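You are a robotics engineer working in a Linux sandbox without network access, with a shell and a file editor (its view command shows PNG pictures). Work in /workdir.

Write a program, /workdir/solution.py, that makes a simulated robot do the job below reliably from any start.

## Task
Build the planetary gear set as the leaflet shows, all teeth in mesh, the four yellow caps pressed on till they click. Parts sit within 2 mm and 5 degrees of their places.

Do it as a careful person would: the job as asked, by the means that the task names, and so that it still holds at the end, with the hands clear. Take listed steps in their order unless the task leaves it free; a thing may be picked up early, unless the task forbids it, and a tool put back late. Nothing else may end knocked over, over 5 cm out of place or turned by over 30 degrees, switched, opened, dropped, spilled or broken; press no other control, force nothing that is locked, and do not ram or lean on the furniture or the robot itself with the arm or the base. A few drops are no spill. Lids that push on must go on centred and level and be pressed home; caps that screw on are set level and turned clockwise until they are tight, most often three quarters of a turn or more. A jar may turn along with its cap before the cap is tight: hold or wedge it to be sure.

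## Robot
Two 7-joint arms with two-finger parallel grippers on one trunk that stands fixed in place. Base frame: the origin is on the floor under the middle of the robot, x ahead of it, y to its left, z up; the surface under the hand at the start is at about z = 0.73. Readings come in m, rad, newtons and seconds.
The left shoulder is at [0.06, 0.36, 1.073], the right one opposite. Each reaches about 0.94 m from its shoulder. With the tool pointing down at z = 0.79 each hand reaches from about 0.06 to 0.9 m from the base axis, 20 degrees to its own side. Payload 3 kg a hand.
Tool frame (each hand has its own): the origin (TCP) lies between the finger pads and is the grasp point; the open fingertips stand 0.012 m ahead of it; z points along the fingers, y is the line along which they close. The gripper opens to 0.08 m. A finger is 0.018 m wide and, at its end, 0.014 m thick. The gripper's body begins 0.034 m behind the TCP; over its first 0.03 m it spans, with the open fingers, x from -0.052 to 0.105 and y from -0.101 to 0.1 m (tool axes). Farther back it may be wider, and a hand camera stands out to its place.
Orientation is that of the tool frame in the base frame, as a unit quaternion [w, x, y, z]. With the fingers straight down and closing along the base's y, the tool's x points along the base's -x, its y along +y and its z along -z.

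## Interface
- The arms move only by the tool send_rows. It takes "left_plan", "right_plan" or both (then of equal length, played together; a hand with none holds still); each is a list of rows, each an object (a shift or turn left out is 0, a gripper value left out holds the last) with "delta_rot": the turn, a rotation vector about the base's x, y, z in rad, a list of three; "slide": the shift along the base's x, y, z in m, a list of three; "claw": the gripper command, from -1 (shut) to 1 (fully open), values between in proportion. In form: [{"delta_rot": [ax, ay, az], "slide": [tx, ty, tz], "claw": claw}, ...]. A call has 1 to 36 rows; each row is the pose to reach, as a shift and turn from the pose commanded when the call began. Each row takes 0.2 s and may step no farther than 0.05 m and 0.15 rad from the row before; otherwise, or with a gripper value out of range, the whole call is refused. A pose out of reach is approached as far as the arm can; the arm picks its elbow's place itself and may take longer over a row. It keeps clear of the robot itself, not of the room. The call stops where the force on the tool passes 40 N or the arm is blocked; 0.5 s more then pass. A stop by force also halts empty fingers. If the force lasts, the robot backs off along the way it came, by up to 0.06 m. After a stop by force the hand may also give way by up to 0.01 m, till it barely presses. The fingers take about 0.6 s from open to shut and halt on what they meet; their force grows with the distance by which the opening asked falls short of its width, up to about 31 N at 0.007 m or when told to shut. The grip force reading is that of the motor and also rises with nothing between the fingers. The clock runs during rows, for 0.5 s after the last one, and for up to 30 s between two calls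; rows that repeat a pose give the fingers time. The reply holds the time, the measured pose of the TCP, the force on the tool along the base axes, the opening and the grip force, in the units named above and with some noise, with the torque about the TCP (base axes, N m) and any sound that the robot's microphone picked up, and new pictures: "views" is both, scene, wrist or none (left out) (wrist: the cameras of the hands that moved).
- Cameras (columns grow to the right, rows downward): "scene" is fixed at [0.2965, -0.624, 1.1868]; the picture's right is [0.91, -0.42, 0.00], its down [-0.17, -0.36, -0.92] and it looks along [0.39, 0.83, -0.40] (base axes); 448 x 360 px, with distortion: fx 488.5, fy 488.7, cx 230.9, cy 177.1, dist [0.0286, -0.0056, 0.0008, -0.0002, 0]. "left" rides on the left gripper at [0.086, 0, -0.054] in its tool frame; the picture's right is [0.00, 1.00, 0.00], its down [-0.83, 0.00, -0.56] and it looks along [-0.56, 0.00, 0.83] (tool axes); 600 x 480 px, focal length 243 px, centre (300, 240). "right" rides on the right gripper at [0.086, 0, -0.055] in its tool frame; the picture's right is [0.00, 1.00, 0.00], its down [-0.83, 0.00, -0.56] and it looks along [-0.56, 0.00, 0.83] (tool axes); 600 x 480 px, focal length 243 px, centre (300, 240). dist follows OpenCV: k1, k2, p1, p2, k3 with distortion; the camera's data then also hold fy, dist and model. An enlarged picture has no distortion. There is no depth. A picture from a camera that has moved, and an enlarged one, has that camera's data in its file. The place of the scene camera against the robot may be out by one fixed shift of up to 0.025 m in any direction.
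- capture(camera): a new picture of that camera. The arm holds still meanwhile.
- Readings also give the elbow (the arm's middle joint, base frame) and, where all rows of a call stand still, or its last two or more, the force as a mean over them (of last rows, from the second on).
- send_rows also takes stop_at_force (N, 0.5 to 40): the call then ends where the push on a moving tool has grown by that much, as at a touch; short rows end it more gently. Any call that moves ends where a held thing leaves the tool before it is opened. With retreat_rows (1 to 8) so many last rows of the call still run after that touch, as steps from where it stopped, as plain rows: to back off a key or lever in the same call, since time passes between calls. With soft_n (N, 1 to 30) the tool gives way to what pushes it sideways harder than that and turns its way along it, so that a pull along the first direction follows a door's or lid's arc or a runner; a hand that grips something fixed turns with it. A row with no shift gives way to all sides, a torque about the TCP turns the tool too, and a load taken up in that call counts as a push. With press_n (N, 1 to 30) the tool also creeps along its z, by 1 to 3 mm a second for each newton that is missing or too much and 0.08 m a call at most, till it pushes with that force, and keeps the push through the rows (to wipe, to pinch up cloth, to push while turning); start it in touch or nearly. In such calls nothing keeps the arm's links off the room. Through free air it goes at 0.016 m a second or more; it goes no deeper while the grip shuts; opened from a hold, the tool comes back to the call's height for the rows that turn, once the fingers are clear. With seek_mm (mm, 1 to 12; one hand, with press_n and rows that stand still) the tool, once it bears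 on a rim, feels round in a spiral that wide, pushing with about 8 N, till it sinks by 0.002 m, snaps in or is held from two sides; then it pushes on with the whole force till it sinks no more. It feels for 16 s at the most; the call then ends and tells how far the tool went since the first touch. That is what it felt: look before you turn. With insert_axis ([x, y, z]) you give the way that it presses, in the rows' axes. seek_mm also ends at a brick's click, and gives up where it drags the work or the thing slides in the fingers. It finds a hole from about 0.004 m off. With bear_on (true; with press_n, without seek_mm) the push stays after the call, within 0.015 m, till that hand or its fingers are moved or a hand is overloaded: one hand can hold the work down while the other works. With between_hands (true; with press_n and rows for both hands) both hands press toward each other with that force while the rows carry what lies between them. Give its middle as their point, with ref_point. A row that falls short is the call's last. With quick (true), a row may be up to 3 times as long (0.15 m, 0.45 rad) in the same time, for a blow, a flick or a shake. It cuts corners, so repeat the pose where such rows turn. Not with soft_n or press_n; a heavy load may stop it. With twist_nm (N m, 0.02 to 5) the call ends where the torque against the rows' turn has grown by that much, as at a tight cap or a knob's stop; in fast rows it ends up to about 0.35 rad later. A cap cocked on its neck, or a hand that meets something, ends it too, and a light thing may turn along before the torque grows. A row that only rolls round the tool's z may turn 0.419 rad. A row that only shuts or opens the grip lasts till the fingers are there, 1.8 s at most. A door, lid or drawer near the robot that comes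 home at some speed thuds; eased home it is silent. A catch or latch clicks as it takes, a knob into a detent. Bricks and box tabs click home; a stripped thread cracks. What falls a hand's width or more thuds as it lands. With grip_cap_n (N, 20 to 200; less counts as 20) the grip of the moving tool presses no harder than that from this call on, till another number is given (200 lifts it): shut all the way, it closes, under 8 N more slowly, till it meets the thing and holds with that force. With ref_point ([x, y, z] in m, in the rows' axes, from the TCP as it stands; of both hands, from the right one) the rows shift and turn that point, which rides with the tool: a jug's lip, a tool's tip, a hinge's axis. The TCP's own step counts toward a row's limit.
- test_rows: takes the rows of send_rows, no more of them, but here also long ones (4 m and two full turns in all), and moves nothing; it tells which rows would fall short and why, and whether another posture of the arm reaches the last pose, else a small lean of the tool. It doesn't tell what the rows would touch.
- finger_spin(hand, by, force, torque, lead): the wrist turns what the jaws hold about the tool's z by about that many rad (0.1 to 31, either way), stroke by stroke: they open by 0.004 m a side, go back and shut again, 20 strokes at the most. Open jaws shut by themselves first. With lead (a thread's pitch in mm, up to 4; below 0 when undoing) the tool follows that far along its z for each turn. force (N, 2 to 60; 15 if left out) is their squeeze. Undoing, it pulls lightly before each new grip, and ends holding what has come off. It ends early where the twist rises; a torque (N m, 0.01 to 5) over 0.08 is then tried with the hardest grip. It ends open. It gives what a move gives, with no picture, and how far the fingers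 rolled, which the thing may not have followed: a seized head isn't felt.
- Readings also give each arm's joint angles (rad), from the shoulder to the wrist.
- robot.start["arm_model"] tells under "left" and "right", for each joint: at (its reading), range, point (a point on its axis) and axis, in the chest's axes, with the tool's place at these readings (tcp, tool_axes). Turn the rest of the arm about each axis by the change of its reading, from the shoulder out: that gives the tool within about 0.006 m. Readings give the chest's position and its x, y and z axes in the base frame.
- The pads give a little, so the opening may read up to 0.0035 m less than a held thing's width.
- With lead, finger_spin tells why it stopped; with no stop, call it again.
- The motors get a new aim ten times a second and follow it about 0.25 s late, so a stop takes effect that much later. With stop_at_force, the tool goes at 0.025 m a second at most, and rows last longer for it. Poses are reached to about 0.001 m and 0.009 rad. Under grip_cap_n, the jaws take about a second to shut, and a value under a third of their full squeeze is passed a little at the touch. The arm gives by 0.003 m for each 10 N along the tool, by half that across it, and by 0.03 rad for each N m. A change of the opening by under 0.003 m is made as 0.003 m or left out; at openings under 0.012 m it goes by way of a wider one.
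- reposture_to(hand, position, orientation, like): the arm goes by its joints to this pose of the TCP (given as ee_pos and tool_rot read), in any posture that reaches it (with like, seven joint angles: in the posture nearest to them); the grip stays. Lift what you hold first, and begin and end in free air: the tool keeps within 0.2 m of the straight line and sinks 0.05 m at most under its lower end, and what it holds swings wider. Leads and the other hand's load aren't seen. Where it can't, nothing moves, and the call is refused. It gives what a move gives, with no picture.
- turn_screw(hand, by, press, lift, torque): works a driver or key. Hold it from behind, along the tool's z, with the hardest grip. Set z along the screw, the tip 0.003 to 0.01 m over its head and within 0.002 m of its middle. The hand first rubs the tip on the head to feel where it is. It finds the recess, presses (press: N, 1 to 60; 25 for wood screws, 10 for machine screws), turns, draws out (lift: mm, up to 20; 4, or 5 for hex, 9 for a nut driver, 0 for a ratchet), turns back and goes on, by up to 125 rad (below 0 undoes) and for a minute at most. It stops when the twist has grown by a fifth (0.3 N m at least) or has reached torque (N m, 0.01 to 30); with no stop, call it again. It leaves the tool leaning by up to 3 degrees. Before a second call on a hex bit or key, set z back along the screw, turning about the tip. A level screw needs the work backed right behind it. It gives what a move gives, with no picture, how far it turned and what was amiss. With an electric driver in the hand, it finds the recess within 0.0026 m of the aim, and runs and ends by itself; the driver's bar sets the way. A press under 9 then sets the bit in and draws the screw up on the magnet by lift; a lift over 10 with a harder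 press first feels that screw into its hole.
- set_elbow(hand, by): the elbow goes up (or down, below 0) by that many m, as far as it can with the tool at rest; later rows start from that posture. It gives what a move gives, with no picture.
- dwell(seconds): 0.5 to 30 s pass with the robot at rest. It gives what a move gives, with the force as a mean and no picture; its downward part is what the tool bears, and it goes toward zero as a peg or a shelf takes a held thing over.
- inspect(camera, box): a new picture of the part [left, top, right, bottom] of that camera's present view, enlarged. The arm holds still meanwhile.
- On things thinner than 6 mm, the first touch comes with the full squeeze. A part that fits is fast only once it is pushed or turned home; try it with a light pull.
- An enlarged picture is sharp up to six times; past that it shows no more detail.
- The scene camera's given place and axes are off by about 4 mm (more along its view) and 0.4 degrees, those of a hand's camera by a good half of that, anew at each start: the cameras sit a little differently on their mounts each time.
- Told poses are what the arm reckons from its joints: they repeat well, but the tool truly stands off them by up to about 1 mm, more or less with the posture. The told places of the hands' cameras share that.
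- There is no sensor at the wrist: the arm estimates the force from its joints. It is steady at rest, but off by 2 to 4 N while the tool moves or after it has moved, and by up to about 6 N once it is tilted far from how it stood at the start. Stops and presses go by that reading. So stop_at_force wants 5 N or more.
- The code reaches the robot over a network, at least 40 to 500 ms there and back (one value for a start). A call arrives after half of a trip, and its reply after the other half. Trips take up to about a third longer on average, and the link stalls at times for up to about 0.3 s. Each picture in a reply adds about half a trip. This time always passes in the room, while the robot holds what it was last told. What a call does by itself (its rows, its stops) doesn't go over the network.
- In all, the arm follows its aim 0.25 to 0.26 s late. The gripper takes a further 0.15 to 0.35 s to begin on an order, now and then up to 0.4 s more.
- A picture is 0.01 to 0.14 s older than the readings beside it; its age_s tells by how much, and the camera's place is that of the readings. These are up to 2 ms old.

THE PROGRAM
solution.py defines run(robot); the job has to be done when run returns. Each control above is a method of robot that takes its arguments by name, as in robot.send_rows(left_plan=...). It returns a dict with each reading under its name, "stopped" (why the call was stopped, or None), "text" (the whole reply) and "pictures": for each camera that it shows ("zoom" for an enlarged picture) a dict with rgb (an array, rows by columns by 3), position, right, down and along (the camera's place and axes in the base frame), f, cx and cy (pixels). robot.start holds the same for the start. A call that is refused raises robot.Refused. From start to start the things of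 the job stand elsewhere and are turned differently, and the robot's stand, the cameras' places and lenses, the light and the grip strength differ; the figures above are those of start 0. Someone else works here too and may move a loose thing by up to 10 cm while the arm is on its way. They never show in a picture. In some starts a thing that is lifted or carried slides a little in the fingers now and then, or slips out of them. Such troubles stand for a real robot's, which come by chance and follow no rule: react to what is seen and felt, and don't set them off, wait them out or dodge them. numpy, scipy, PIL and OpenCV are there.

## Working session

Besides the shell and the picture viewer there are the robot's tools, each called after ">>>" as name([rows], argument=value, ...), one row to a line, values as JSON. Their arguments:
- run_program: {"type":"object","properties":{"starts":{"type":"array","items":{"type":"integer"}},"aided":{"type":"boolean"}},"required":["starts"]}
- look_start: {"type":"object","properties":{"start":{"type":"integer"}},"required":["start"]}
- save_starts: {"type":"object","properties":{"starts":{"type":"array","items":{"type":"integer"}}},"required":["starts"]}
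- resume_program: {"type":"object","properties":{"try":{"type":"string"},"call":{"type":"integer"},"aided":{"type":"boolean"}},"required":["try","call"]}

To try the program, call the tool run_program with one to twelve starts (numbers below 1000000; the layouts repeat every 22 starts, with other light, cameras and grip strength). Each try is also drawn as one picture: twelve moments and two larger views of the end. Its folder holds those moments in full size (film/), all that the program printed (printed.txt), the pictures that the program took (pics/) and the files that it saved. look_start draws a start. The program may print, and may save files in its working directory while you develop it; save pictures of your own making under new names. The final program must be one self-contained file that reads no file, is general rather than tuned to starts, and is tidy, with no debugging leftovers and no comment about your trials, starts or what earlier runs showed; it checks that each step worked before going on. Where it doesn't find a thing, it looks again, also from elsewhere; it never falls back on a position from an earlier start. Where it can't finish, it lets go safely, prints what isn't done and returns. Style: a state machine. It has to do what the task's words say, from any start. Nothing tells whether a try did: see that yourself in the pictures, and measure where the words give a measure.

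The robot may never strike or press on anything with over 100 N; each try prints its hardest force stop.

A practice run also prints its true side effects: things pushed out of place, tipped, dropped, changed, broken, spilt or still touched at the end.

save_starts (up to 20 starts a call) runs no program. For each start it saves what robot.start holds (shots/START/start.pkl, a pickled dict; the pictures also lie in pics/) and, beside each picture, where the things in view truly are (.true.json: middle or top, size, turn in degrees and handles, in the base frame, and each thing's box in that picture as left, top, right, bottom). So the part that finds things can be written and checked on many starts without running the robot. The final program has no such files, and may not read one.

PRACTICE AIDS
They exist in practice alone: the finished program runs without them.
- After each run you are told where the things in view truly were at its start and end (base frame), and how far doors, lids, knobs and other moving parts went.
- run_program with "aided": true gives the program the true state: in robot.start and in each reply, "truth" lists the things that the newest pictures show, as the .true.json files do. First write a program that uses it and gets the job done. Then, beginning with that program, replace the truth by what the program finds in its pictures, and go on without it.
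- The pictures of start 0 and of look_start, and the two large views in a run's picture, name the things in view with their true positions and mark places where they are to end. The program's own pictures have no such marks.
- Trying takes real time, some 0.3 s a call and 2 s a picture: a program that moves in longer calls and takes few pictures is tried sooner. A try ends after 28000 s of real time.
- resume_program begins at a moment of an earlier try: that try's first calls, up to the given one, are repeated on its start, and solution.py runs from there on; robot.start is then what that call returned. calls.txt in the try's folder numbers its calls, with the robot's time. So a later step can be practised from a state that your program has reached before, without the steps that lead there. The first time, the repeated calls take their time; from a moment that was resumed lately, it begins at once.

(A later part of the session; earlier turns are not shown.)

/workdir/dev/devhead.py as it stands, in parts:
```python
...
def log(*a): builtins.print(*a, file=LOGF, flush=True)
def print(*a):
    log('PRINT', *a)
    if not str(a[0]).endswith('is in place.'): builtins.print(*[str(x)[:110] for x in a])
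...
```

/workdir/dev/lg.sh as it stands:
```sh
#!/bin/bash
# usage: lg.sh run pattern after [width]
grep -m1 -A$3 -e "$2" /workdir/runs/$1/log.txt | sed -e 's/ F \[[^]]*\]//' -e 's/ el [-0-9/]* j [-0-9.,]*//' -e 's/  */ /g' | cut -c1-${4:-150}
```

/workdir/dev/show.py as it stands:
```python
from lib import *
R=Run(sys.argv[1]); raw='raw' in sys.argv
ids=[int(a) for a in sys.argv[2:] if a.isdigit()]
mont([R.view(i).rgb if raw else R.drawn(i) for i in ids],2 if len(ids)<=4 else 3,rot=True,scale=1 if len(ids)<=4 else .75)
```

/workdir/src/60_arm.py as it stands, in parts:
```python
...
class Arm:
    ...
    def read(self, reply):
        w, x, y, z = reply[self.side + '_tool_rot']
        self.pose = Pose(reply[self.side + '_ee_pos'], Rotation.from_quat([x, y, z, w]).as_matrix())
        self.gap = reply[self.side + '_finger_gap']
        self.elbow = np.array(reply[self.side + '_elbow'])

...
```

```bash
cd /workdir && grep -B3 -m1 'did not close' runs/011_start5/log.txt | cut -c1-150; dev/lg.sh 011_start7 'plan.*50.07' 24; python3 dev/show.py 011_start7 99 100 101 103; for s in 0 4 5 6 7 13 1 10; do python3 - $s <<'E'
import re,sys,numpy as np
L=open('/workdir/runs/011_start%s/log.txt'%sys.argv[1]).read()
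for h in 'lr':
    M=np.array([[float(x) for x in m] for m in re.findall(r' #\d+ %s .* el (-?\d+)/(-?\d+) j (.*?),(.*?),(\S*)'%h,L)])
    print(sys.argv[1],h,'swing %d..%d'%(M[:,0].min(),M[:,0].max()),'|y|max',np.abs(M[:,1]).max(),'j1 %.1f..%.1f'%(M[:,2].min(),M[:,2].max()),end=' | ')
print('raised',L.count('elbow raised'))
E
done
```

```text
 #387 r t488 p [ 528.3 -323.1  777.4] e [1.1 0.1 9.6] 0.3 F [5.4, -0.4, -0.3] gap 39.4 el -19/-319 j 0.2,0.5,-0.1   ['right hand out of reach, approac
 #388 r t489 p [ 528.7 -323.2  772.1] e [ 1.5  0.  24.3] 0.6 F [4.2, -2.3, -2.6] gap 39.4 el -24/-313 j 0.3,0.6,-0.2 stop_at_force  ['right hand out o
 #389 r t490 p [ 528.7 -322.8  772.2] e [0.  0.4 0.1] 0.0 F [3.6, -2.5, -2.8] gap 0.0 el -23/-313 j 0.3,0.6,-0.2   
PRINT Trouble: the fingers did not close on the planet gear as planned
 plan left cost 0.3 direct True tilt 0 pitch 0 held [ 0. 50.07 31.75] lean -0 roll -0 twist 4 gap 12.5
== take ring gear None call 345 t 579.9 rt 617
 #346 l t581 p [745.2 357.7 801.5] e [ 0.3 -0.1 -0.4] 0.0 gap 12.1 
 v98 ring gear q 0.54 n 694 at [742.1 408.1 754. ] tilt 0.0 pregrasp shift [ 0.03 0.76 -0.08]
 #348 l t583 p [745.4 358.5 791.4] e [-0.2 0.1 0.2] 0.4 gap 12.1 
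 #349 l t586 p [745.9 358.4 770.7] e [ 0.3 0.1 -0.5] 0.3 gap 12.1 stop_at_force 
 #350 l t587 p [746. 358.3 770.8] e [ 0.1 -0.1 0.1] 0.3 gap 4.7 
 #351 l t588 p [745.2 358.4 790.3] e [-0.8 0.1 -0.5] 0.5 gap 4.9 
 v99 ring gear q 0.53 n 588 at [741.4 407.2 772.9] tilt 2.1 held moved [-0.08 -1.06 -1.35] 2.0
== carry ring gear None call 352 t 588.4 rt 628
 #354 l t594 p [653.4 28.2 846.3] e [ 0.5 0.1 -0.4] 0.2 gap 5.9 
== line_up ring gear None call 354 t 593.5 rt 635
 v100 ring gear q 0.48 n 555 at [680.9 67.1 822.5] tilt 7.3 held moved [-0.33 -3.5 -7.03] 7.4
 v100 carrier q 0.59 n 342 at [679.6 68.6 770.2] tilt 0.0 carrier moved [-2.06 -0.46 -0.08] 0.22
 mesh 2 (53)
 off [ 0.05 -2.8 10.53] askew 7.8 phase -0
 #356 l t597 p [648.1 29.7 830. ] e [0.1 1.2 0.6] 0.1 gap 7.0 
 v101 ring gear q 0.31 n 539 at [673.1 65. 808.2] tilt 12.7 held moved [-8.96 -5.79 -4.2 ] 12.6
== set_down ring gear None call 357 t 596.6 rt 642
 #359 l t600 p [555.6 18.7 858.8] e [144.2 17.4 65.7] 6.9 gap 0.0 STOP row 5 (left hand): the held thing left the tool; the commanded pose is now the 
PRINT Trouble: stopped in row 5 (left hand): the held thing left the tool; the commanded pose is now the measured one
== recover ring gear None call 359 t 600.0 rt 649
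 #360 l t602 p [553. 16. 898.2] e [ 0. 0.3 -0.4] 0.2 gap 0.0 
== locate ring gear None call 360 t 601.8 rt 651
 #362 l t604 p [630.8 31.9 863.2] e [-0. 0.2 -0.4] 0.2 gap 0.0 
0 l swing -77..100 |y|max 492.0 j1 -0.5..0.7 | 0 r swing -37..119 |y|max 479.0 j1 0.1..1.0 | raised 7
4 l swing -152..127 |y|max 487.0 j1 -0.3..1.7 | 4 r swing -76..121 |y|max 491.0 j1 -0.7..1.3 | raised 13
5 l swing -159..105 |y|max 465.0 j1 -0.2..1.7 | 5 r swing -223..149 |y|max 509.0 j1 -0.4..1.3 | raised 7
6 l swing -77..71 |y|max 472.0 j1 -0.4..1.0 | 6 r swing -62..145 |y|max 504.0 j1 -0.4..1.1 | raised 4
7 l swing -75..139 |y|max 499.0 j1 -0.1..0.9 | 7 r swing -91..111 |y|max 417.0 j1 -0.3..0.7 | raised 5
13 l swing -44..94 |y|max 455.0 j1 -0.1..0.6 | 13 r swing -101..121 |y|max 479.0 j1 -0.6..1.2 | raised 9
1 l swing -77..84 |y|max 444.0 j1 -0.2..0.8 | 1 r swing -63..52 |y|max 413.0 j1 -0.3..0.5 | raised 3
10 l swing -44..153 |y|max 513.0 j1 -0.2..1.1 | 10 r swing -69..134 |y|max 422.0 j1 -0.5..0.8 | raised 6
```

View /tmp/a.png

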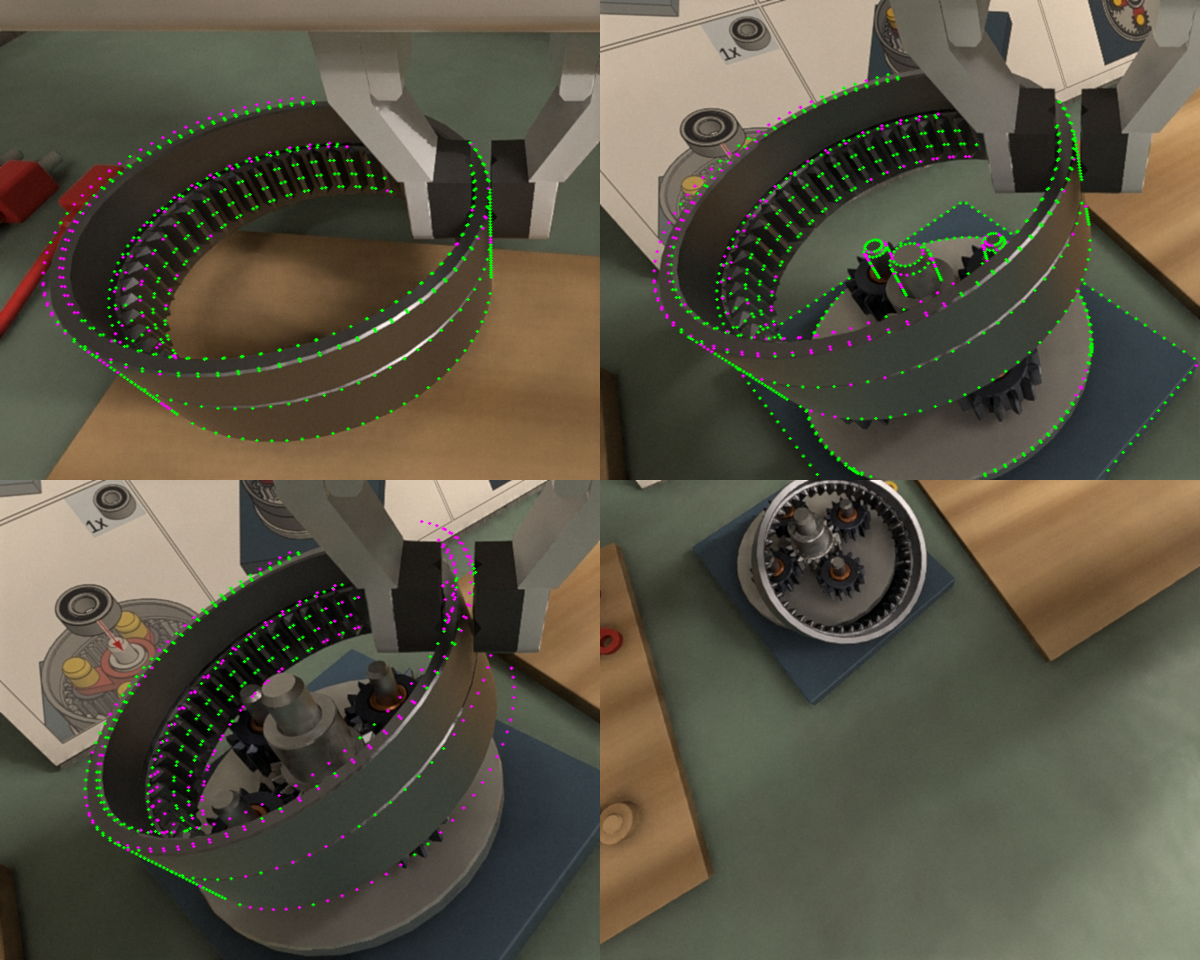

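```bash
cd /workdir; ls; wc -l src/*.py; cat src/10_core.py src/20_shape.py src/25_parts.py src/27_kinds.py
```

```text
build.py
dev
pics
runs
shots
solution.py
src
start0
summ.py
   97 src/10_core.py
  103 src/20_shape.py
  108 src/25_parts.py
   68 src/27_kinds.py
   89 src/30_view.py
  144 src/35_fit.py
  248 src/40_chart.py
   78 src/50_hand.py
  192 src/55_plan.py
  136 src/60_arm.py
  546 src/70_job.py
   14 src/90_main.py
 1823 total
import contextlib
import dataclasses
import functools

import cv2
import numpy as np
from scipy.spatial import ConvexHull
from scipy.spatial.transform import Rotation

MM = 1e-3
UP = np.array([0.0, 0.0, 1.0])
DOWN = np.diag([-1.0, 1.0, -1.0])   # the tool with its fingers straight down
TABLE = 0.73
BOARD = TABLE + 9 * MM
rad, deg = np.radians, np.degrees


# ---------------------------------------------------------------- frames

def unit(v):
    v = np.asarray(v, float)
    return v / np.maximum(np.linalg.norm(v, axis=-1, keepdims=True), 1e-12)


def turn(rotvec):
    return Rotation.from_rotvec(np.asarray(rotvec, float)).as_matrix()


def rotvec(matrix):
    return Rotation.from_matrix(matrix).as_rotvec()


def turn_between(a, b):
    """The shortest turn, as a rotation vector, that takes direction a to b."""
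    axis = np.cross(a, b)
    if np.linalg.norm(axis) < 1e-9:
        return np.zeros(3) if np.dot(a, b) > 0 else np.pi * unit(np.cross(a, [0.6, 0.8, 0.1]))
    return unit(axis) * np.arctan2(np.linalg.norm(axis), np.dot(a, b))


def heading(angle):
    return np.array([np.cos(angle), np.sin(angle), 0.0])


def span(a, b, step):
    """Values from a to b, both included, at most a step apart."""
    return np.linspace(a, b, 1 + int(np.ceil(abs(b - a) / step - 1e-9)))


def lattice(*axes):
    """Every combination of the values on the axes, one to a row."""
    return np.stack(np.meshgrid(*axes, indexing='ij'), axis=-1).reshape(-1, len(axes)).astype(float)


def wrap(angle, period=2 * np.pi):
    return (angle + period / 2) % period - period / 2


class Pose:
    """A rigid placement: p is the origin, the columns of R are the axes."""

    def __init__(self, p=(0, 0, 0), R=None):
        self.p = np.array(p, float)
        self.R = np.eye(3) if R is None else np.array(R, float)

    def __matmul__(self, other):
        return Pose(self.p + self.R @ other.p, self.R @ other.R)

    def __call__(self, points):
        return np.asarray(points, float) @ self.R.T + self.p

    def inv(self):
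        return Pose(-self.R.T @ self.p, self.R.T)

    def local(self, points):
        return (np.asarray(points, float) - self.p) @ self.R

    def shifted(self, by):
        return Pose(self.p + by, self.R)

    def turned(self, by, about):
        R = turn(by)
        return Pose(about + R @ (self.p - about), R @ self.R)

    @property
    def axis(self):
        return self.R[:, 2]

    @property
    def tilt(self):
        return float(np.arccos(np.clip(self.R[2, 2], -1, 1)))

    @property
    def yaw(self):
        return float(np.arctan2(self.R[1, 0], self.R[0, 0]))


# ---------------------------------------------------------------- shapes of the parts

class Shape:
    """Edges and solid of a part. It is built in mm, z along its axis from its foot, and kept in m."""

    SPACING = 1.6

    def __init__(self):
        self.edge = np.zeros((0, 4, 3))   # point, tangent and the normals of the two faces that meet
        self.fine = np.zeros(0, bool)     # edges that depend on the turn about the axis
        self.tubes = np.zeros((0, 6))     # the solid: x, y, z0, z1, inner and outer radius
        self.walls = np.zeros((0, 5))     # round walls that give an outline: x, y, z0, z1, radius
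        self.flats = np.zeros((0, 3))     # points on faces that belong to no tube

    def add_edges(self, points, tangents, n1, n2, fine):
        rows = np.stack(np.broadcast_arrays(np.asarray(points) * MM, unit(tangents), unit(n1), unit(n2)), axis=1)
        self.edge = np.concatenate([self.edge, rows])
        self.fine = np.concatenate([self.fine, np.full(len(rows), fine)])

    def line(self, a, b, n1, n2, count=None):
        a, b = np.array(a, float), np.array(b, float)
        count = count or max(1, round(np.linalg.norm(b - a) / self.SPACING))
        self.add_edges(a + np.outer((np.arange(count) + 0.5) / count, b - a), b - a, n1, n2, True)

    def lathe(self, profile, at=(0, 0), count=40, arc=(0, 2 * np.pi), fine=False):
        """A circle for each inner corner of a (radius, z) profile that has the solid to its left."""
        profile = np.array(profile, float)
        step = unit(np.diff(profile, axis=0))
        angle = arc[0] + (np.arange(count) + 0.5) / count * (arc[1] - arc[0])
        out = np.column_stack([np.cos(angle), np.sin(angle), 0 * angle])
        for (r, z), a, b in zip(profile[1:-1], step[:-1], step[1:]):
            self.add_edges(out * r + [at[0], at[1], z], np.cross(UP, out),
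                           out * a[1] - UP * a[0], out * b[1] - UP * b[0], fine)

    def tube(self, z0, z1, inner, outer, at=(0, 0), wall=True):
        self.tubes = np.vstack([self.tubes, np.array([*at, z0, z1, inner, outer]) * MM])
        if wall:
            self.walls = np.vstack([self.walls, np.array([*at, z0, z1, outer]) * MM])

    def teeth(self, count, root, tip, z0, z1, widths, roof):
        """Teeth with roof-shaped ends; widths are the half widths at the root, the middle and the tip."""
        radii = (root, (root + tip) / 2, tip)
        for angle in np.arange(count) * 2 * np.pi / count:
            e, s = heading(angle), heading(angle + np.pi / 2)
            out = e * np.sign(tip - root)
            for side in (s, -s):
                flank = [e * r + side * w for r, w in zip(radii, widths)]
                for a, b in zip(flank[:-1], flank[1:]):
                    self.line(a + UP * (z1 - roof), b + UP * (z1 - roof), side, side + UP, 1)
                self.line(flank[2] + UP * (z0 + roof), flank[2] + UP * (z1 - roof), out, side + 0.6 * out, 3)
            self.line(e * root + UP * z1, e * tip + UP * z1, UP + s, UP - s, 2)
            middle = e * (0.6 * root + 0.4 * tip)
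            self.tube(z0 + roof / 2, z1 - roof / 2, 0, 1.25 * widths[0], middle[:2], wall=False)

    def surface(self):
        """Points about a millimetre apart all over the solid."""
        points = [self.flats]
        for x, y, z0, z1, inner, outer in self.tubes:
            ends = [(r, z) for r in span(inner, outer, MM) for z in (z0, z1)]
            for r, z in ends + [(outer, z) for z in span(z0, z1, MM)]:
                angle = np.linspace(0, 2 * np.pi, 4 + int(2 * np.pi * r / MM))
                points.append(np.column_stack([x + r * np.cos(angle), y + r * np.sin(angle), z + 0 * angle]))
        return np.concatenate(points)

    def hides(self, points, eye):
        """Which of the points are hidden from the eye by the solid; all in the shape's frame."""
        x, y, z0, z1, inner, outer = self.tubes.T
        margin = 0.25 * MM
        ray = eye - points
        dz = np.where(np.abs(ray[:, 2:]) < 1e-9, 1e-9, ray[:, 2:])
        ta, tb = (z0 + margin - points[:, 2:]) / dz, (z1 - margin - points[:, 2:]) / dz
        lo, hi = np.maximum(np.minimum(ta, tb), 0), np.minimum(np.maximum(ta, tb), 1)
        ox, oy = points[:, :1] - x, points[:, 1:2] - y
        a = ray[:, :1] ** 2 + ray[:, 1:2] ** 2 + 1e-12
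        b, c = ox * ray[:, :1] + oy * ray[:, 1:2], ox ** 2 + oy ** 2

        def radius2(t):
            return (a * t + 2 * b) * t + c

        near = radius2(np.minimum(np.maximum(-b / a, lo), hi))
        far = np.maximum(radius2(lo), radius2(hi))
        return ((lo < hi) & (near < (outer - margin) ** 2) & (far > (inner + margin) ** 2)).any(axis=1)

    def seen_edges(self, eye, fine=True, every=1):
        """Points and tangents of the edges and outlines that show from the eye (the shape's frame)."""
        edge = (self.edge if fine else self.edge[~self.fine])[::every]
        ray = unit(eye - edge[:, 0])
        facing = np.einsum('nkj,nj->nk', edge[:, 2:], ray).max(axis=1) > 0.05
        points, tangents = [edge[facing, 0]], [edge[facing, 1]]
        for x, y, z0, z1, r in self.walls:
            distance = np.hypot(eye[0] - x, eye[1] - y)
            if distance > 1.05 * r:
                count = max(1, round((z1 - z0) / (0.6 * every * self.SPACING * MM)))
                z = z0 + (np.arange(count) + 0.5) / count * (z1 - z0)
                for side in (-1, 1):
                    angle = np.arctan2(eye[1] - y, eye[0] - x) + side * np.arccos(r / distance)
                    points.append(np.outer(z, UP) + heading(angle) * r + [x, y, 0])
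                    tangents.append(np.tile(UP, (count, 1)))
        points, tangents = np.concatenate(points), np.concatenate(tangents)
        keep = ~self.hides(points, eye) & (np.abs(np.sum(tangents * unit(eye - points), axis=1)) < 0.96)
        return points[keep], tangents[keep]


def bored_profile(outside, bore, bevel):
    """A closed profile: the outside from foot to top, then down a bevelled bore."""
    height = outside[-1][1]
    inside = [(bore + bevel, height), (bore, height - bevel), (bore, bevel), (bore + bevel, 0)]
    return inside[-1:] + outside + inside + outside[:1]


def disc_profile(radius, z0, z1, bevel=0.42):
    return [(radius - bevel, z0), (radius, z0 + bevel), (radius, z1 - bevel), (radius - bevel, z1)]


def hub_profile(radius, z0, z1, bevel=0.42):
    return [(radius, z0), (radius, z1 - bevel), (radius - bevel, z1)]


def thrust_shape():
    s = Shape()
    s.lathe(bored_profile(disc_profile(13, 0, 4), 6.15, 0.65))
    s.tube(0, 4, 6.15, 13)
    return s


def bearing_shape():
    s = Shape()
    s.lathe(bored_profile(disc_profile(15.95, 0, 10), 6.15, 0.65))
    s.lathe([(15, 10), (13.45, 10), (13.05, 9.6), (8.95, 9.6), (8.55, 10), (7, 10)])
    s.lathe([(7, 0), (8.55, 0), (8.95, 0.4), (13.05, 0.4), (13.45, 0), (15, 0)])
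    s.tube(0, 10, 6.15, 15.95)
    return s


def sun_shape():
    s = Shape()
    s.lathe(bored_profile(disc_profile(13.75, 0, 14) + hub_profile(11, 14, 31), 6.15, 0.65))
    s.tube(0, 14, 6.15, 13.75, wall=False)
    s.tube(13.4, 31, 6.15, 11)
    s.teeth(16, 13.75, 17.6, 0, 14, (1.6, 1.3, 0.55), 1.9)
    return s


def bush_shape():
    s = Shape()
    s.lathe(bored_profile(disc_profile(9.52, 0, 4.1) + hub_profile(6.22, 4.1, 18.55), 4.12, 0.45), count=30)
    s.tube(0, 4.1, 4.12, 9.52)
    s.tube(3.5, 18.55, 4.12, 6.22)
    return s


def planet_shape():
    s = Shape()
    s.lathe(bored_profile(disc_profile(11.75, 0, 14), 6.3, 0.8))
    s.tube(0, 14, 6.3, 11.75, wall=False)
    s.teeth(14, 11.75, 15.6, 0, 14, (1.5, 1.35, 0.55), 1.8)
    return s


def ring_shape():
    s = Shape()
    s.lathe([(46.7, 0), (52, 0), (52, 16.7), (52, 29.4), (51.65, 29.75), (48.5, 29.75), (48.15, 29.4),
             (48.15, 16.3), (46.7, 16.3), (46.7, 0)], count=90)
    s.tube(0, 16.3, 46.7, 52)
    s.tube(15.7, 29.75, 48.15, 52)
    s.teeth(44, 46.7, 42.5, 0, 18, (1.8, 1.2, 0.7), 1.7)
    return s


def plate_shape():
    s = Shape()
    s.lathe([(16.5, 0), (16.5, 15), (11.9, 15), (11.3, 14.4), (11.3, 0), (16.5, 0)])
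    s.tube(0, 15, 11.3, 16.5)
    for angle in np.arange(4) * np.pi / 2:
        e, side = heading(angle), heading(angle + np.pi / 2)
        s.lathe([(8.5, 4.8), (4.35, 4.8), (4.35, 0), (8.5, 0)], 30 * e[:2], 16, fine=True)
        s.lathe([(0, 0), (8.5, 0), (8.5, 4.8), (0, 4.8)], 30 * e[:2], 14,
                (angle - np.pi / 2, angle + np.pi / 2), fine=True)
        s.tube(0, 4.8, 4.35, 8.5, 30 * e[:2], wall=False)
        s.tube(0, 4.8, 0, 8.5, 19 * e[:2], wall=False)
        for n in (side, -side):
            s.line(14 * e + 8.5 * n + 4.8 * UP, 30 * e + 8.5 * n + 4.8 * UP, UP, n)
            s.line(14 * e + 8.5 * n, 30 * e + 8.5 * n, -UP, n)
    return s


def cap_shape():
    s = Shape()
    s.lathe([(4.12, 8), (4.12, 0.63), (4.75, 0), (7.15, 0), (7.5, 0.35), (7.5, 8.25), (7.5, 11), (6.3, 13), (0, 13)],
            count=30)
    s.tube(0, 11, 4.12, 7.5)
    s.tube(8, 13, 0, 6.3, wall=False)
    return s


def carrier_shape():
    s = Shape()
    s.lathe([(54.85, 24), (54.85, 31.5), (54.35, 32), (0, 32)], count=100)
    s.tube(24, 32, 0, 54.85)
    pins = [((0, 0), 6, 80, 1.5, 2.25)] + [(30 * heading(k * np.pi / 2)[:2], 3.95, 63, 1, 1.5) for k in range(4)]
    for k, (at, r, top, inset, drop) in enumerate(pins):
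        s.lathe([(9, 32), (r, 32), (r, top - drop), (r - inset, top), (0, top)], at, 20, fine=k > 0)
        s.tube(31.4, top - drop, 0, r, at)
        s.tube(top - drop - 1, top, 0, r - inset, at, wall=False)
    corners = np.array([(74.7, 64.7, 15.4), (-74.7, 64.7, 15.4), (-74.7, -64.7, 15.4), (74.7, -64.7, 15.4)])
    for a, b in zip(corners, np.roll(corners, -1, axis=0)):
        s.line(a, b, UP, np.cross(b - a, UP), 30)
    s.flats = lattice(span(-75, 75, 1), span(-65, 65, 1), [15.4]) * MM
    return s


class Band:
    """A stretch of a part's wall that the pads can hold: half its width, its ends and how far off the axis."""

    def __init__(self, half, low, high, offset=0.0, cost=0.0):
        self.half, self.low, self.high, self.offset = np.array([half, low, high, offset]) * MM
        self.cost = cost


class Kind:
    """What is known of one sort of part. Lengths are given in mm and kept in m."""

    def __init__(self, name, shape, colour, radius, height, seat=0, entry=0, bands=(), count=1, period=0.0, phases=1,
                 two_sided=False, max_tilt=180):
        self.name, self.shape, self.colour, self.bands, self.count = name, shape, colour, bands, count
        self.radius, self.height = radius * MM, height * MM
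        self.seat = seat * MM             # height of its foot over the table when it is in place
        self.entry = entry * MM           # height of the top of what it is threaded on
        self.period = period              # turn about the axis after which it looks the same; 0: any
        self.phases = phases              # how many turns within a period a search tries
        self.two_sided = two_sided        # either end may be up
        self.max_tilt = rad(90 if two_sided else max_tilt)
        self.size = np.hypot(self.radius, self.height / 2)
        self.surface = shape.surface()
        self.outline = self.surface[ConvexHull(self.surface).vertices]

    def middle(self, pose):
        return pose.p + pose.axis * self.height / 2

    def with_middle(self, point, R):
        return Pose(point - R[:, 2] * self.height / 2, R)

    def end_for_end(self, pose):
        return self.with_middle(self.middle(pose), pose.R * [1, -1, -1])

    def righted(self, pose):
        """The same placement, described with the axis upward where either end will do."""
        return self.end_for_end(pose) if self.two_sided and pose.axis[2] < 0 else pose


CARRIER = Kind('carrier', carrier_shape(), 'blue', 55, 80, period=np.pi)
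THRUST = Kind('thrust ring', thrust_shape(), 'brass', 13, 4, 32, 80, [Band(13, 0, 4)], two_sided=True)
SUN = Kind('sun gear', sun_shape(), 'grey', 17.6, 31, 36, 80, [Band(11, 14, 30.5), Band(17.6, 0, 14, cost=1)],
           period=np.pi / 8)
BUSH = Kind('bush', bush_shape(), 'copper', 9.52, 18.55, 32, 63, [Band(6.22, 4.1, 18.1), Band(9.52, 0, 4.1, cost=2)],
            count=4)
PLANET = Kind('planet gear', planet_shape(), 'grey', 15.6, 14, 36, 63, [Band(15.6, 1.5, 12.5)], count=4,
              period=np.pi / 7, phases=4, two_sided=True)
RING = Kind('ring gear', ring_shape(), 'grey', 52, 29.75, 32, 63,
            [Band(1.93, 18, 29.5, 50.07), Band(1.93, 18, 29.5, -50.07)], period=np.pi / 22, max_tilt=30)
PLATE = Kind('carrier plate', plate_shape(), 'red', 38.5, 15, 50, 67, [Band(16.5, 4.8, 15)],
             period=np.pi / 2, phases=12, max_tilt=35)
CAP = Kind('cap', cap_shape(), 'yellow', 7.5, 13, 55.5, 63, [Band(7.5, 0.4, 11)], count=4)
BEARING = Kind('pilot bearing', bearing_shape(), 'grey', 16, 10, 67, 80, [Band(15.95, 0.4, 9.6)], two_sided=True)
LEAFLET_ORDER = (THRUST, SUN, BUSH, PLANET, RING, PLATE, CAP, BEARING)


class Part:
    def __init__(self, kind, pose):
        self.kind, self.pose = kind, kind.righted(pose)

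    @property
    def middle(self):
        return self.kind.middle(self.pose)

    def hides(self, points, view):
        return self.kind.shape.hides(self.pose.local(points), self.pose.local(view.camera.p))
```

```bash
cd /workdir; cat src/30_view.py src/35_fit.py
```

```text
# ---------------------------------------------------------------- pictures

class View:
    """A picture with the true place of its camera, and the strength of the edges in it."""

    def __init__(self, rgb, f, centre, told, correction, table_chroma=None):
        self.rgb, self.f, self.centre = rgb, f, np.array(centre, float)
        self.told, self.camera = told, told @ correction
        self.table_chroma, self.labels, self.gradients = table_chroma, None, {}
        self.tool = self.gap = None   # the hand that carried the camera

    def project(self, points):
        local = self.camera.local(points)
        return self.f * local[..., :2] / np.maximum(local[..., 2:], 1e-4) + self.centre

    def rays(self, pixels):
        flat = (np.asarray(pixels, float) - self.centre) / self.f
        return unit(np.concatenate([flat, np.ones_like(flat[..., :1])], axis=-1)) @ self.camera.R.T

    def on_level(self, pixels, z):
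        rays = self.rays(pixels)
        return self.camera.p + rays * ((z - self.camera.p[2]) / np.minimum(rays[..., 2:], -1e-3))

    def inside(self, pixels, border=2):
        height, width = self.rgb.shape[:2]
        return ((pixels > border) & (pixels < [width - 1 - border, height - 1 - border])).all(axis=-1)

    def scale(self, point):
        """Pixels to the metre at a point."""
        return self.f / self.camera.local(point)[2]

    def gradient(self, blur):
        """Colour gradients along x and y, in units of the picture's grain."""
        if blur not in self.gradients:
            image = cv2.GaussianBlur(np.sqrt(self.rgb.astype(np.float32) + 20), (0, 0), blur)
            gx, gy = cv2.Sobel(image, -1, 1, 0), cv2.Sobel(image, -1, 0, 1)
            grain = max(float(np.median(np.sqrt((gx ** 2 + gy ** 2).sum(axis=2))[::3, ::3])), 0.12)
            self.gradients[blur] = gx / grain, gy / grain
        return self.gradients[blur]

    def nearest_edges(self, pixels, normals, reach):
        """For each pixel the offset along its normal to the most likely edge, and that edge's worth (0 to 1)."""
        blur = 1.0 if reach < 4 else 1.5
        span = int(np.ceil(2 * reach)) + 2
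        offsets = np.arange(-span, span + 1, dtype=np.float32)
        along = normals[:, ::-1] * [1, -1]
        gx = gy = 0
        for side in (-2.0, 0.0, 2.0):
            grid = ((pixels + side * along)[:, None] + offsets[:, None] * normals[:, None]).astype(np.float32)
            x, y = (cv2.remap(g, grid, None, cv2.INTER_LINEAR) / 3 for g in self.gradient(blur))
            gx, gy = gx + x, gy + y
        nx, ny = normals[:, :1, None], normals[:, 1:, None]
        across = np.linalg.norm(gx * nx + gy * ny, axis=2)
        strength = np.maximum(across - 1.5 * np.linalg.norm(gx * ny - gy * nx, axis=2) - 0.5, 0)
        left, middle, right = across[:, :-2], across[:, 1:-1], across[:, 2:]
        peak = (middle >= left) & (middle > right)
        worth = peak * strength[:, 1:-1] / (strength[:, 1:-1] + 2.5)
        place = offsets[1:-1] + peak * 0.5 * (right - left) / np.maximum(2 * middle - left - right, 1e-6)
        best = np.argmax(worth * np.exp(-0.5 * (place / reach) ** 2), axis=1)
        rows = np.arange(len(best))
        return place[rows, best], worth[rows, best]


class Matches:
    """The visible edge points of a placed shape, matched to the edges of one view."""

    def __init__(self, view, shape, pose, reach, hidden=None, fine=True, every=1):
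        local, tangents = shape.seen_edges(pose.local(view.camera.p), fine, every)
        points = pose(local)
        pixels = view.project(points)
        keep = view.inside(pixels)
        if hidden is not None:
            keep &= ~hidden(points, view)
        self.points, self.pixels = points[keep], pixels[keep]
        along = unit(view.project(self.points + tangents[keep] @ pose.R.T * 1e-4) - self.pixels)
        self.normals = along[:, ::-1] * [1, -1]
        self.offset = self.worth = np.zeros(0)
        if keep.any():
            self.offset, self.worth = view.nearest_edges(self.pixels, self.normals, reach)
        self.weight = self.worth * np.exp(-0.5 * (self.offset / reach) ** 2)
        seen = view.camera.local(self.points)
        depth = seen[:, 2:]
        slope = np.hstack([self.normals, -np.sum(self.normals * seen[:, :2], axis=1, keepdims=True) / depth])
        self.slope = (slope * view.f / depth) @ view.camera.R.T   # pixels along the normal for a shift of the point

    def jacobian(self, pivot):
        return np.hstack([self.slope, np.cross(self.points - pivot, self.slope)])


# ---------------------------------------------------------------- fitting shapes to pictures

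def solve_step(jacobian, matches, stiffness):
    weight = np.concatenate([m.weight for m in matches])
    offset = np.concatenate([m.offset for m in matches])
    return np.linalg.solve(jacobian.T @ (jacobian * weight[:, None]) + np.diag(np.square(stiffness)),
                           jacobian.T @ (weight * offset))


def refine(views, kind, pose, reach=1.0 * MM, hidden=None, level=False, fine=True, every=1, final=1.5):
    """Draws a pose that is about `reach` off onto the edges of the views. Returns it and its matches."""
    pixels = max(reach * views[0].scale(kind.middle(pose)), final)
    steps = np.geomspace(pixels, final, 2 + int(2.5 * np.log(pixels / final)))
    for pixels in (*steps, final):
        matches = [Matches(v, kind.shape, pose, pixels, hidden, fine, every) for v in views]
        pivot = kind.middle(pose)
        stiffness = pixels * np.array([150, 150, 150, 1e6 if level else 6, 1e6 if level else 6, 6])
        step = solve_step(np.vstack([m.jacobian(pivot) for m in matches]), matches, stiffness)
        pose = pose.turned(step[3:], pivot).shifted(step[:3])
    return pose, matches


def quality(matches):
    """The mean support that the pictures give the visible edges: about 0.6 for a good fit."""
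    weight = np.concatenate([m.weight for m in matches])
    return float(weight.sum() / max(len(weight), 30))


def evidence(matches):
    """Support beyond chance, summed over the edges, so that a pose that explains more wins."""
    return float(sum((m.weight - 0.25).sum() for m in matches))


def best_phase(views, kind, pose, hidden=None):
    """The pose turned about its axis so that teeth or arms lie on the pictured ones."""
    tries = [pose.turned(pose.axis * kind.period * k / 6, pose.p) for k in range(6)]
    reach = max(1.5, kind.period / 14 * kind.radius * views[0].scale(kind.middle(pose)))
    return max(tries, key=lambda t: evidence([Matches(v, kind.shape, t, reach, hidden) for v in views]))


class EdgeSearch:
    """Slides shapes over one view, redrawn as a camera aimed straight at the sought place would see it."""

    BINS = 8

    def __init__(self, view, near, size, slack):
        self.near = np.array(near, float)
        ahead = self.near - view.camera.p
        self.pixel = max(0.3 * MM, size / 70)
        self.margin = int(slack / self.pixel)
        half = int(1.25 * size / self.pixel) + self.margin
        R = turn(turn_between(view.camera.axis, unit(ahead))) @ view.camera.R
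        self.face = View(None, np.linalg.norm(ahead) / self.pixel, (half, half), Pose(view.camera.p, R), Pose())
        grid = np.dstack(np.meshgrid(np.arange(2 * half + 1), np.arange(2 * half + 1)))
        source = view.project(view.camera.p + self.face.rays(grid))
        smooth = cv2.GaussianBlur(view.rgb, (0, 0), max(0.4 * self.pixel * view.scale(self.near), 0.3))
        self.face.rgb = cv2.remap(smooth, source.astype(np.float32), None, cv2.INTER_LINEAR,
                                  borderMode=cv2.BORDER_REPLICATE)
        gx, gy = self.face.gradient(0.6)
        maps = []
        for angle in np.arange(self.BINS) * np.pi / self.BINS:
            c, s = np.float32(np.cos(angle)), np.float32(np.sin(angle))
            strength = np.maximum(np.linalg.norm(gx * c + gy * s, axis=2) - np.linalg.norm(gx * s - gy * c, axis=2), 0)
            worth = strength / (strength + 5) * view.inside(source)
            maps.append(cv2.GaussianBlur(worth, (0, 0), 1.0) - 0.6 * cv2.GaussianBlur(worth, (0, 0), 5.0) - 0.03)
        self.windows = np.lib.stride_tricks.sliding_window_view(
            np.array(maps, np.float32), (2 * self.margin + 1,) * 2, axis=(1, 2))

    def slide(self, kind, R, fine):
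        """The best score of the part in this attitude, and its pose there."""
        pose = kind.with_middle(self.near, R)
        local, tangents = kind.shape.seen_edges(pose.local(self.face.camera.p), fine, 2)
        pixels = self.face.project(pose(local))
        along = self.face.project(pose(local + 1e-4 * tangents)) - pixels
        bins = np.round(np.arctan2(along[:, 0], -along[:, 1]) / np.pi * self.BINS).astype(int) % self.BINS
        x, y = np.clip(np.round(pixels).astype(int) - self.margin, 0, self.windows.shape[1] - 1).T
        scores = self.windows[bins, y, x].sum(axis=0) / np.sqrt(len(bins) + 1)
        row, column = np.unravel_index(np.argmax(scores), scores.shape)
        pixel = self.face.centre + [column - self.margin, row - self.margin]
        return scores[row, column], kind.with_middle(self.face.on_level(pixel, self.near[2]), R)


def attitudes(kind, spacing):
    """Attitudes that cover the directions in which the part's axis may point."""
    for tilt in np.linspace(0, kind.max_tilt, 1 + round(kind.max_tilt / spacing)):
        count = max(1, round(2 * np.pi * np.sin(tilt) / spacing))
        for angle in np.arange(count) * 2 * np.pi / count:
            yield turn(heading(angle) * tilt)


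def distinct(found, count):
    """The best few of some scored poses that differ from each other."""
    poses = []
    for _, pose in sorted(found, key=lambda f: -f[0]):
        if all(pose.axis @ other.axis < np.cos(rad(4)) or np.linalg.norm(pose.p - other.p) > 3 * MM
               for other in poses):
            poses.append(pose)
        if len(poses) == count:
            break
    return poses


def search_part(view, kind, near, slack=12 * MM, hidden=None):
    """The pose of a part whose middle is within `slack` of a point, however it lies, and its matches."""
    search = EdgeSearch(view, near, kind.size, slack)
    spins = [turn(UP * kind.period * k / kind.phases) for k in range(kind.phases)]
    fine = kind.phases > 1

    def slide_all(Rs):
        return [search.slide(kind, R @ spin, fine) for R in Rs for spin in spins]

    def best_fit(poses):
        fits = [refine([view], kind, pose, 3.5 * search.pixel, hidden, fine=fine, every=2, final=2.0) for pose in poses]
        poses = [pose for pose, _ in sorted(fits, key=lambda f: -evidence(f[1]))[:3]]
        if kind.period:
            poses = [best_phase([view], kind, pose, hidden) for pose in poses]
        return [refine([view], kind, pose, 2 * search.pixel, hidden) for pose in poses]

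    found = slide_all(attitudes(kind, rad(11)))
    nudges = [turn(heading(k * np.pi / 3) * rad(5)) for k in range(6)]
    found += [search.slide(kind, nudge @ pose.R, fine) for pose in distinct(found, 6) for nudge in nudges]
    fits = best_fit(distinct(found, 8))
    pose, _ = max(fits, key=lambda f: evidence(f[1]))
    if kind.max_tilt > np.pi / 2:
        fits += best_fit([kind.end_for_end(pose)])
    return max(fits, key=lambda f: evidence(f[1]))


def fit_carrier_and_mount(views, pose, correction):
    """The carrier's place on the table and the error of the camera's told place, from several views."""
    for pixels in (16, 16, 12, 12, 8, 8, 5, 5, 3, 2, 1.5, 1.2, 1.2):
        matches, rows = [], []
        for view in views:
            view.camera = view.told @ correction
            m = Matches(view, CARRIER.shape, pose, pixels, every=2 if pixels > 2 else 1)
            of_camera = -m.jacobian(view.camera.p).reshape(-1, 2, 3) @ view.camera.R
            rows.append(np.hstack([m.jacobian(pose.p)[:, [0, 1, 5]], of_camera.reshape(-1, 6)]))
            matches.append(m)
        step = solve_step(np.vstack(rows), matches, pixels * np.array([100, 100, 10, 200, 200, 200, 250, 250, 250]))
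        pose = pose.turned(UP * step[2], pose.p).shifted([step[0], step[1], 0])
        correction = correction @ Pose(step[3:6], turn(step[6:]))
    return pose, correction, min(quality([m]) for m in matches)
```

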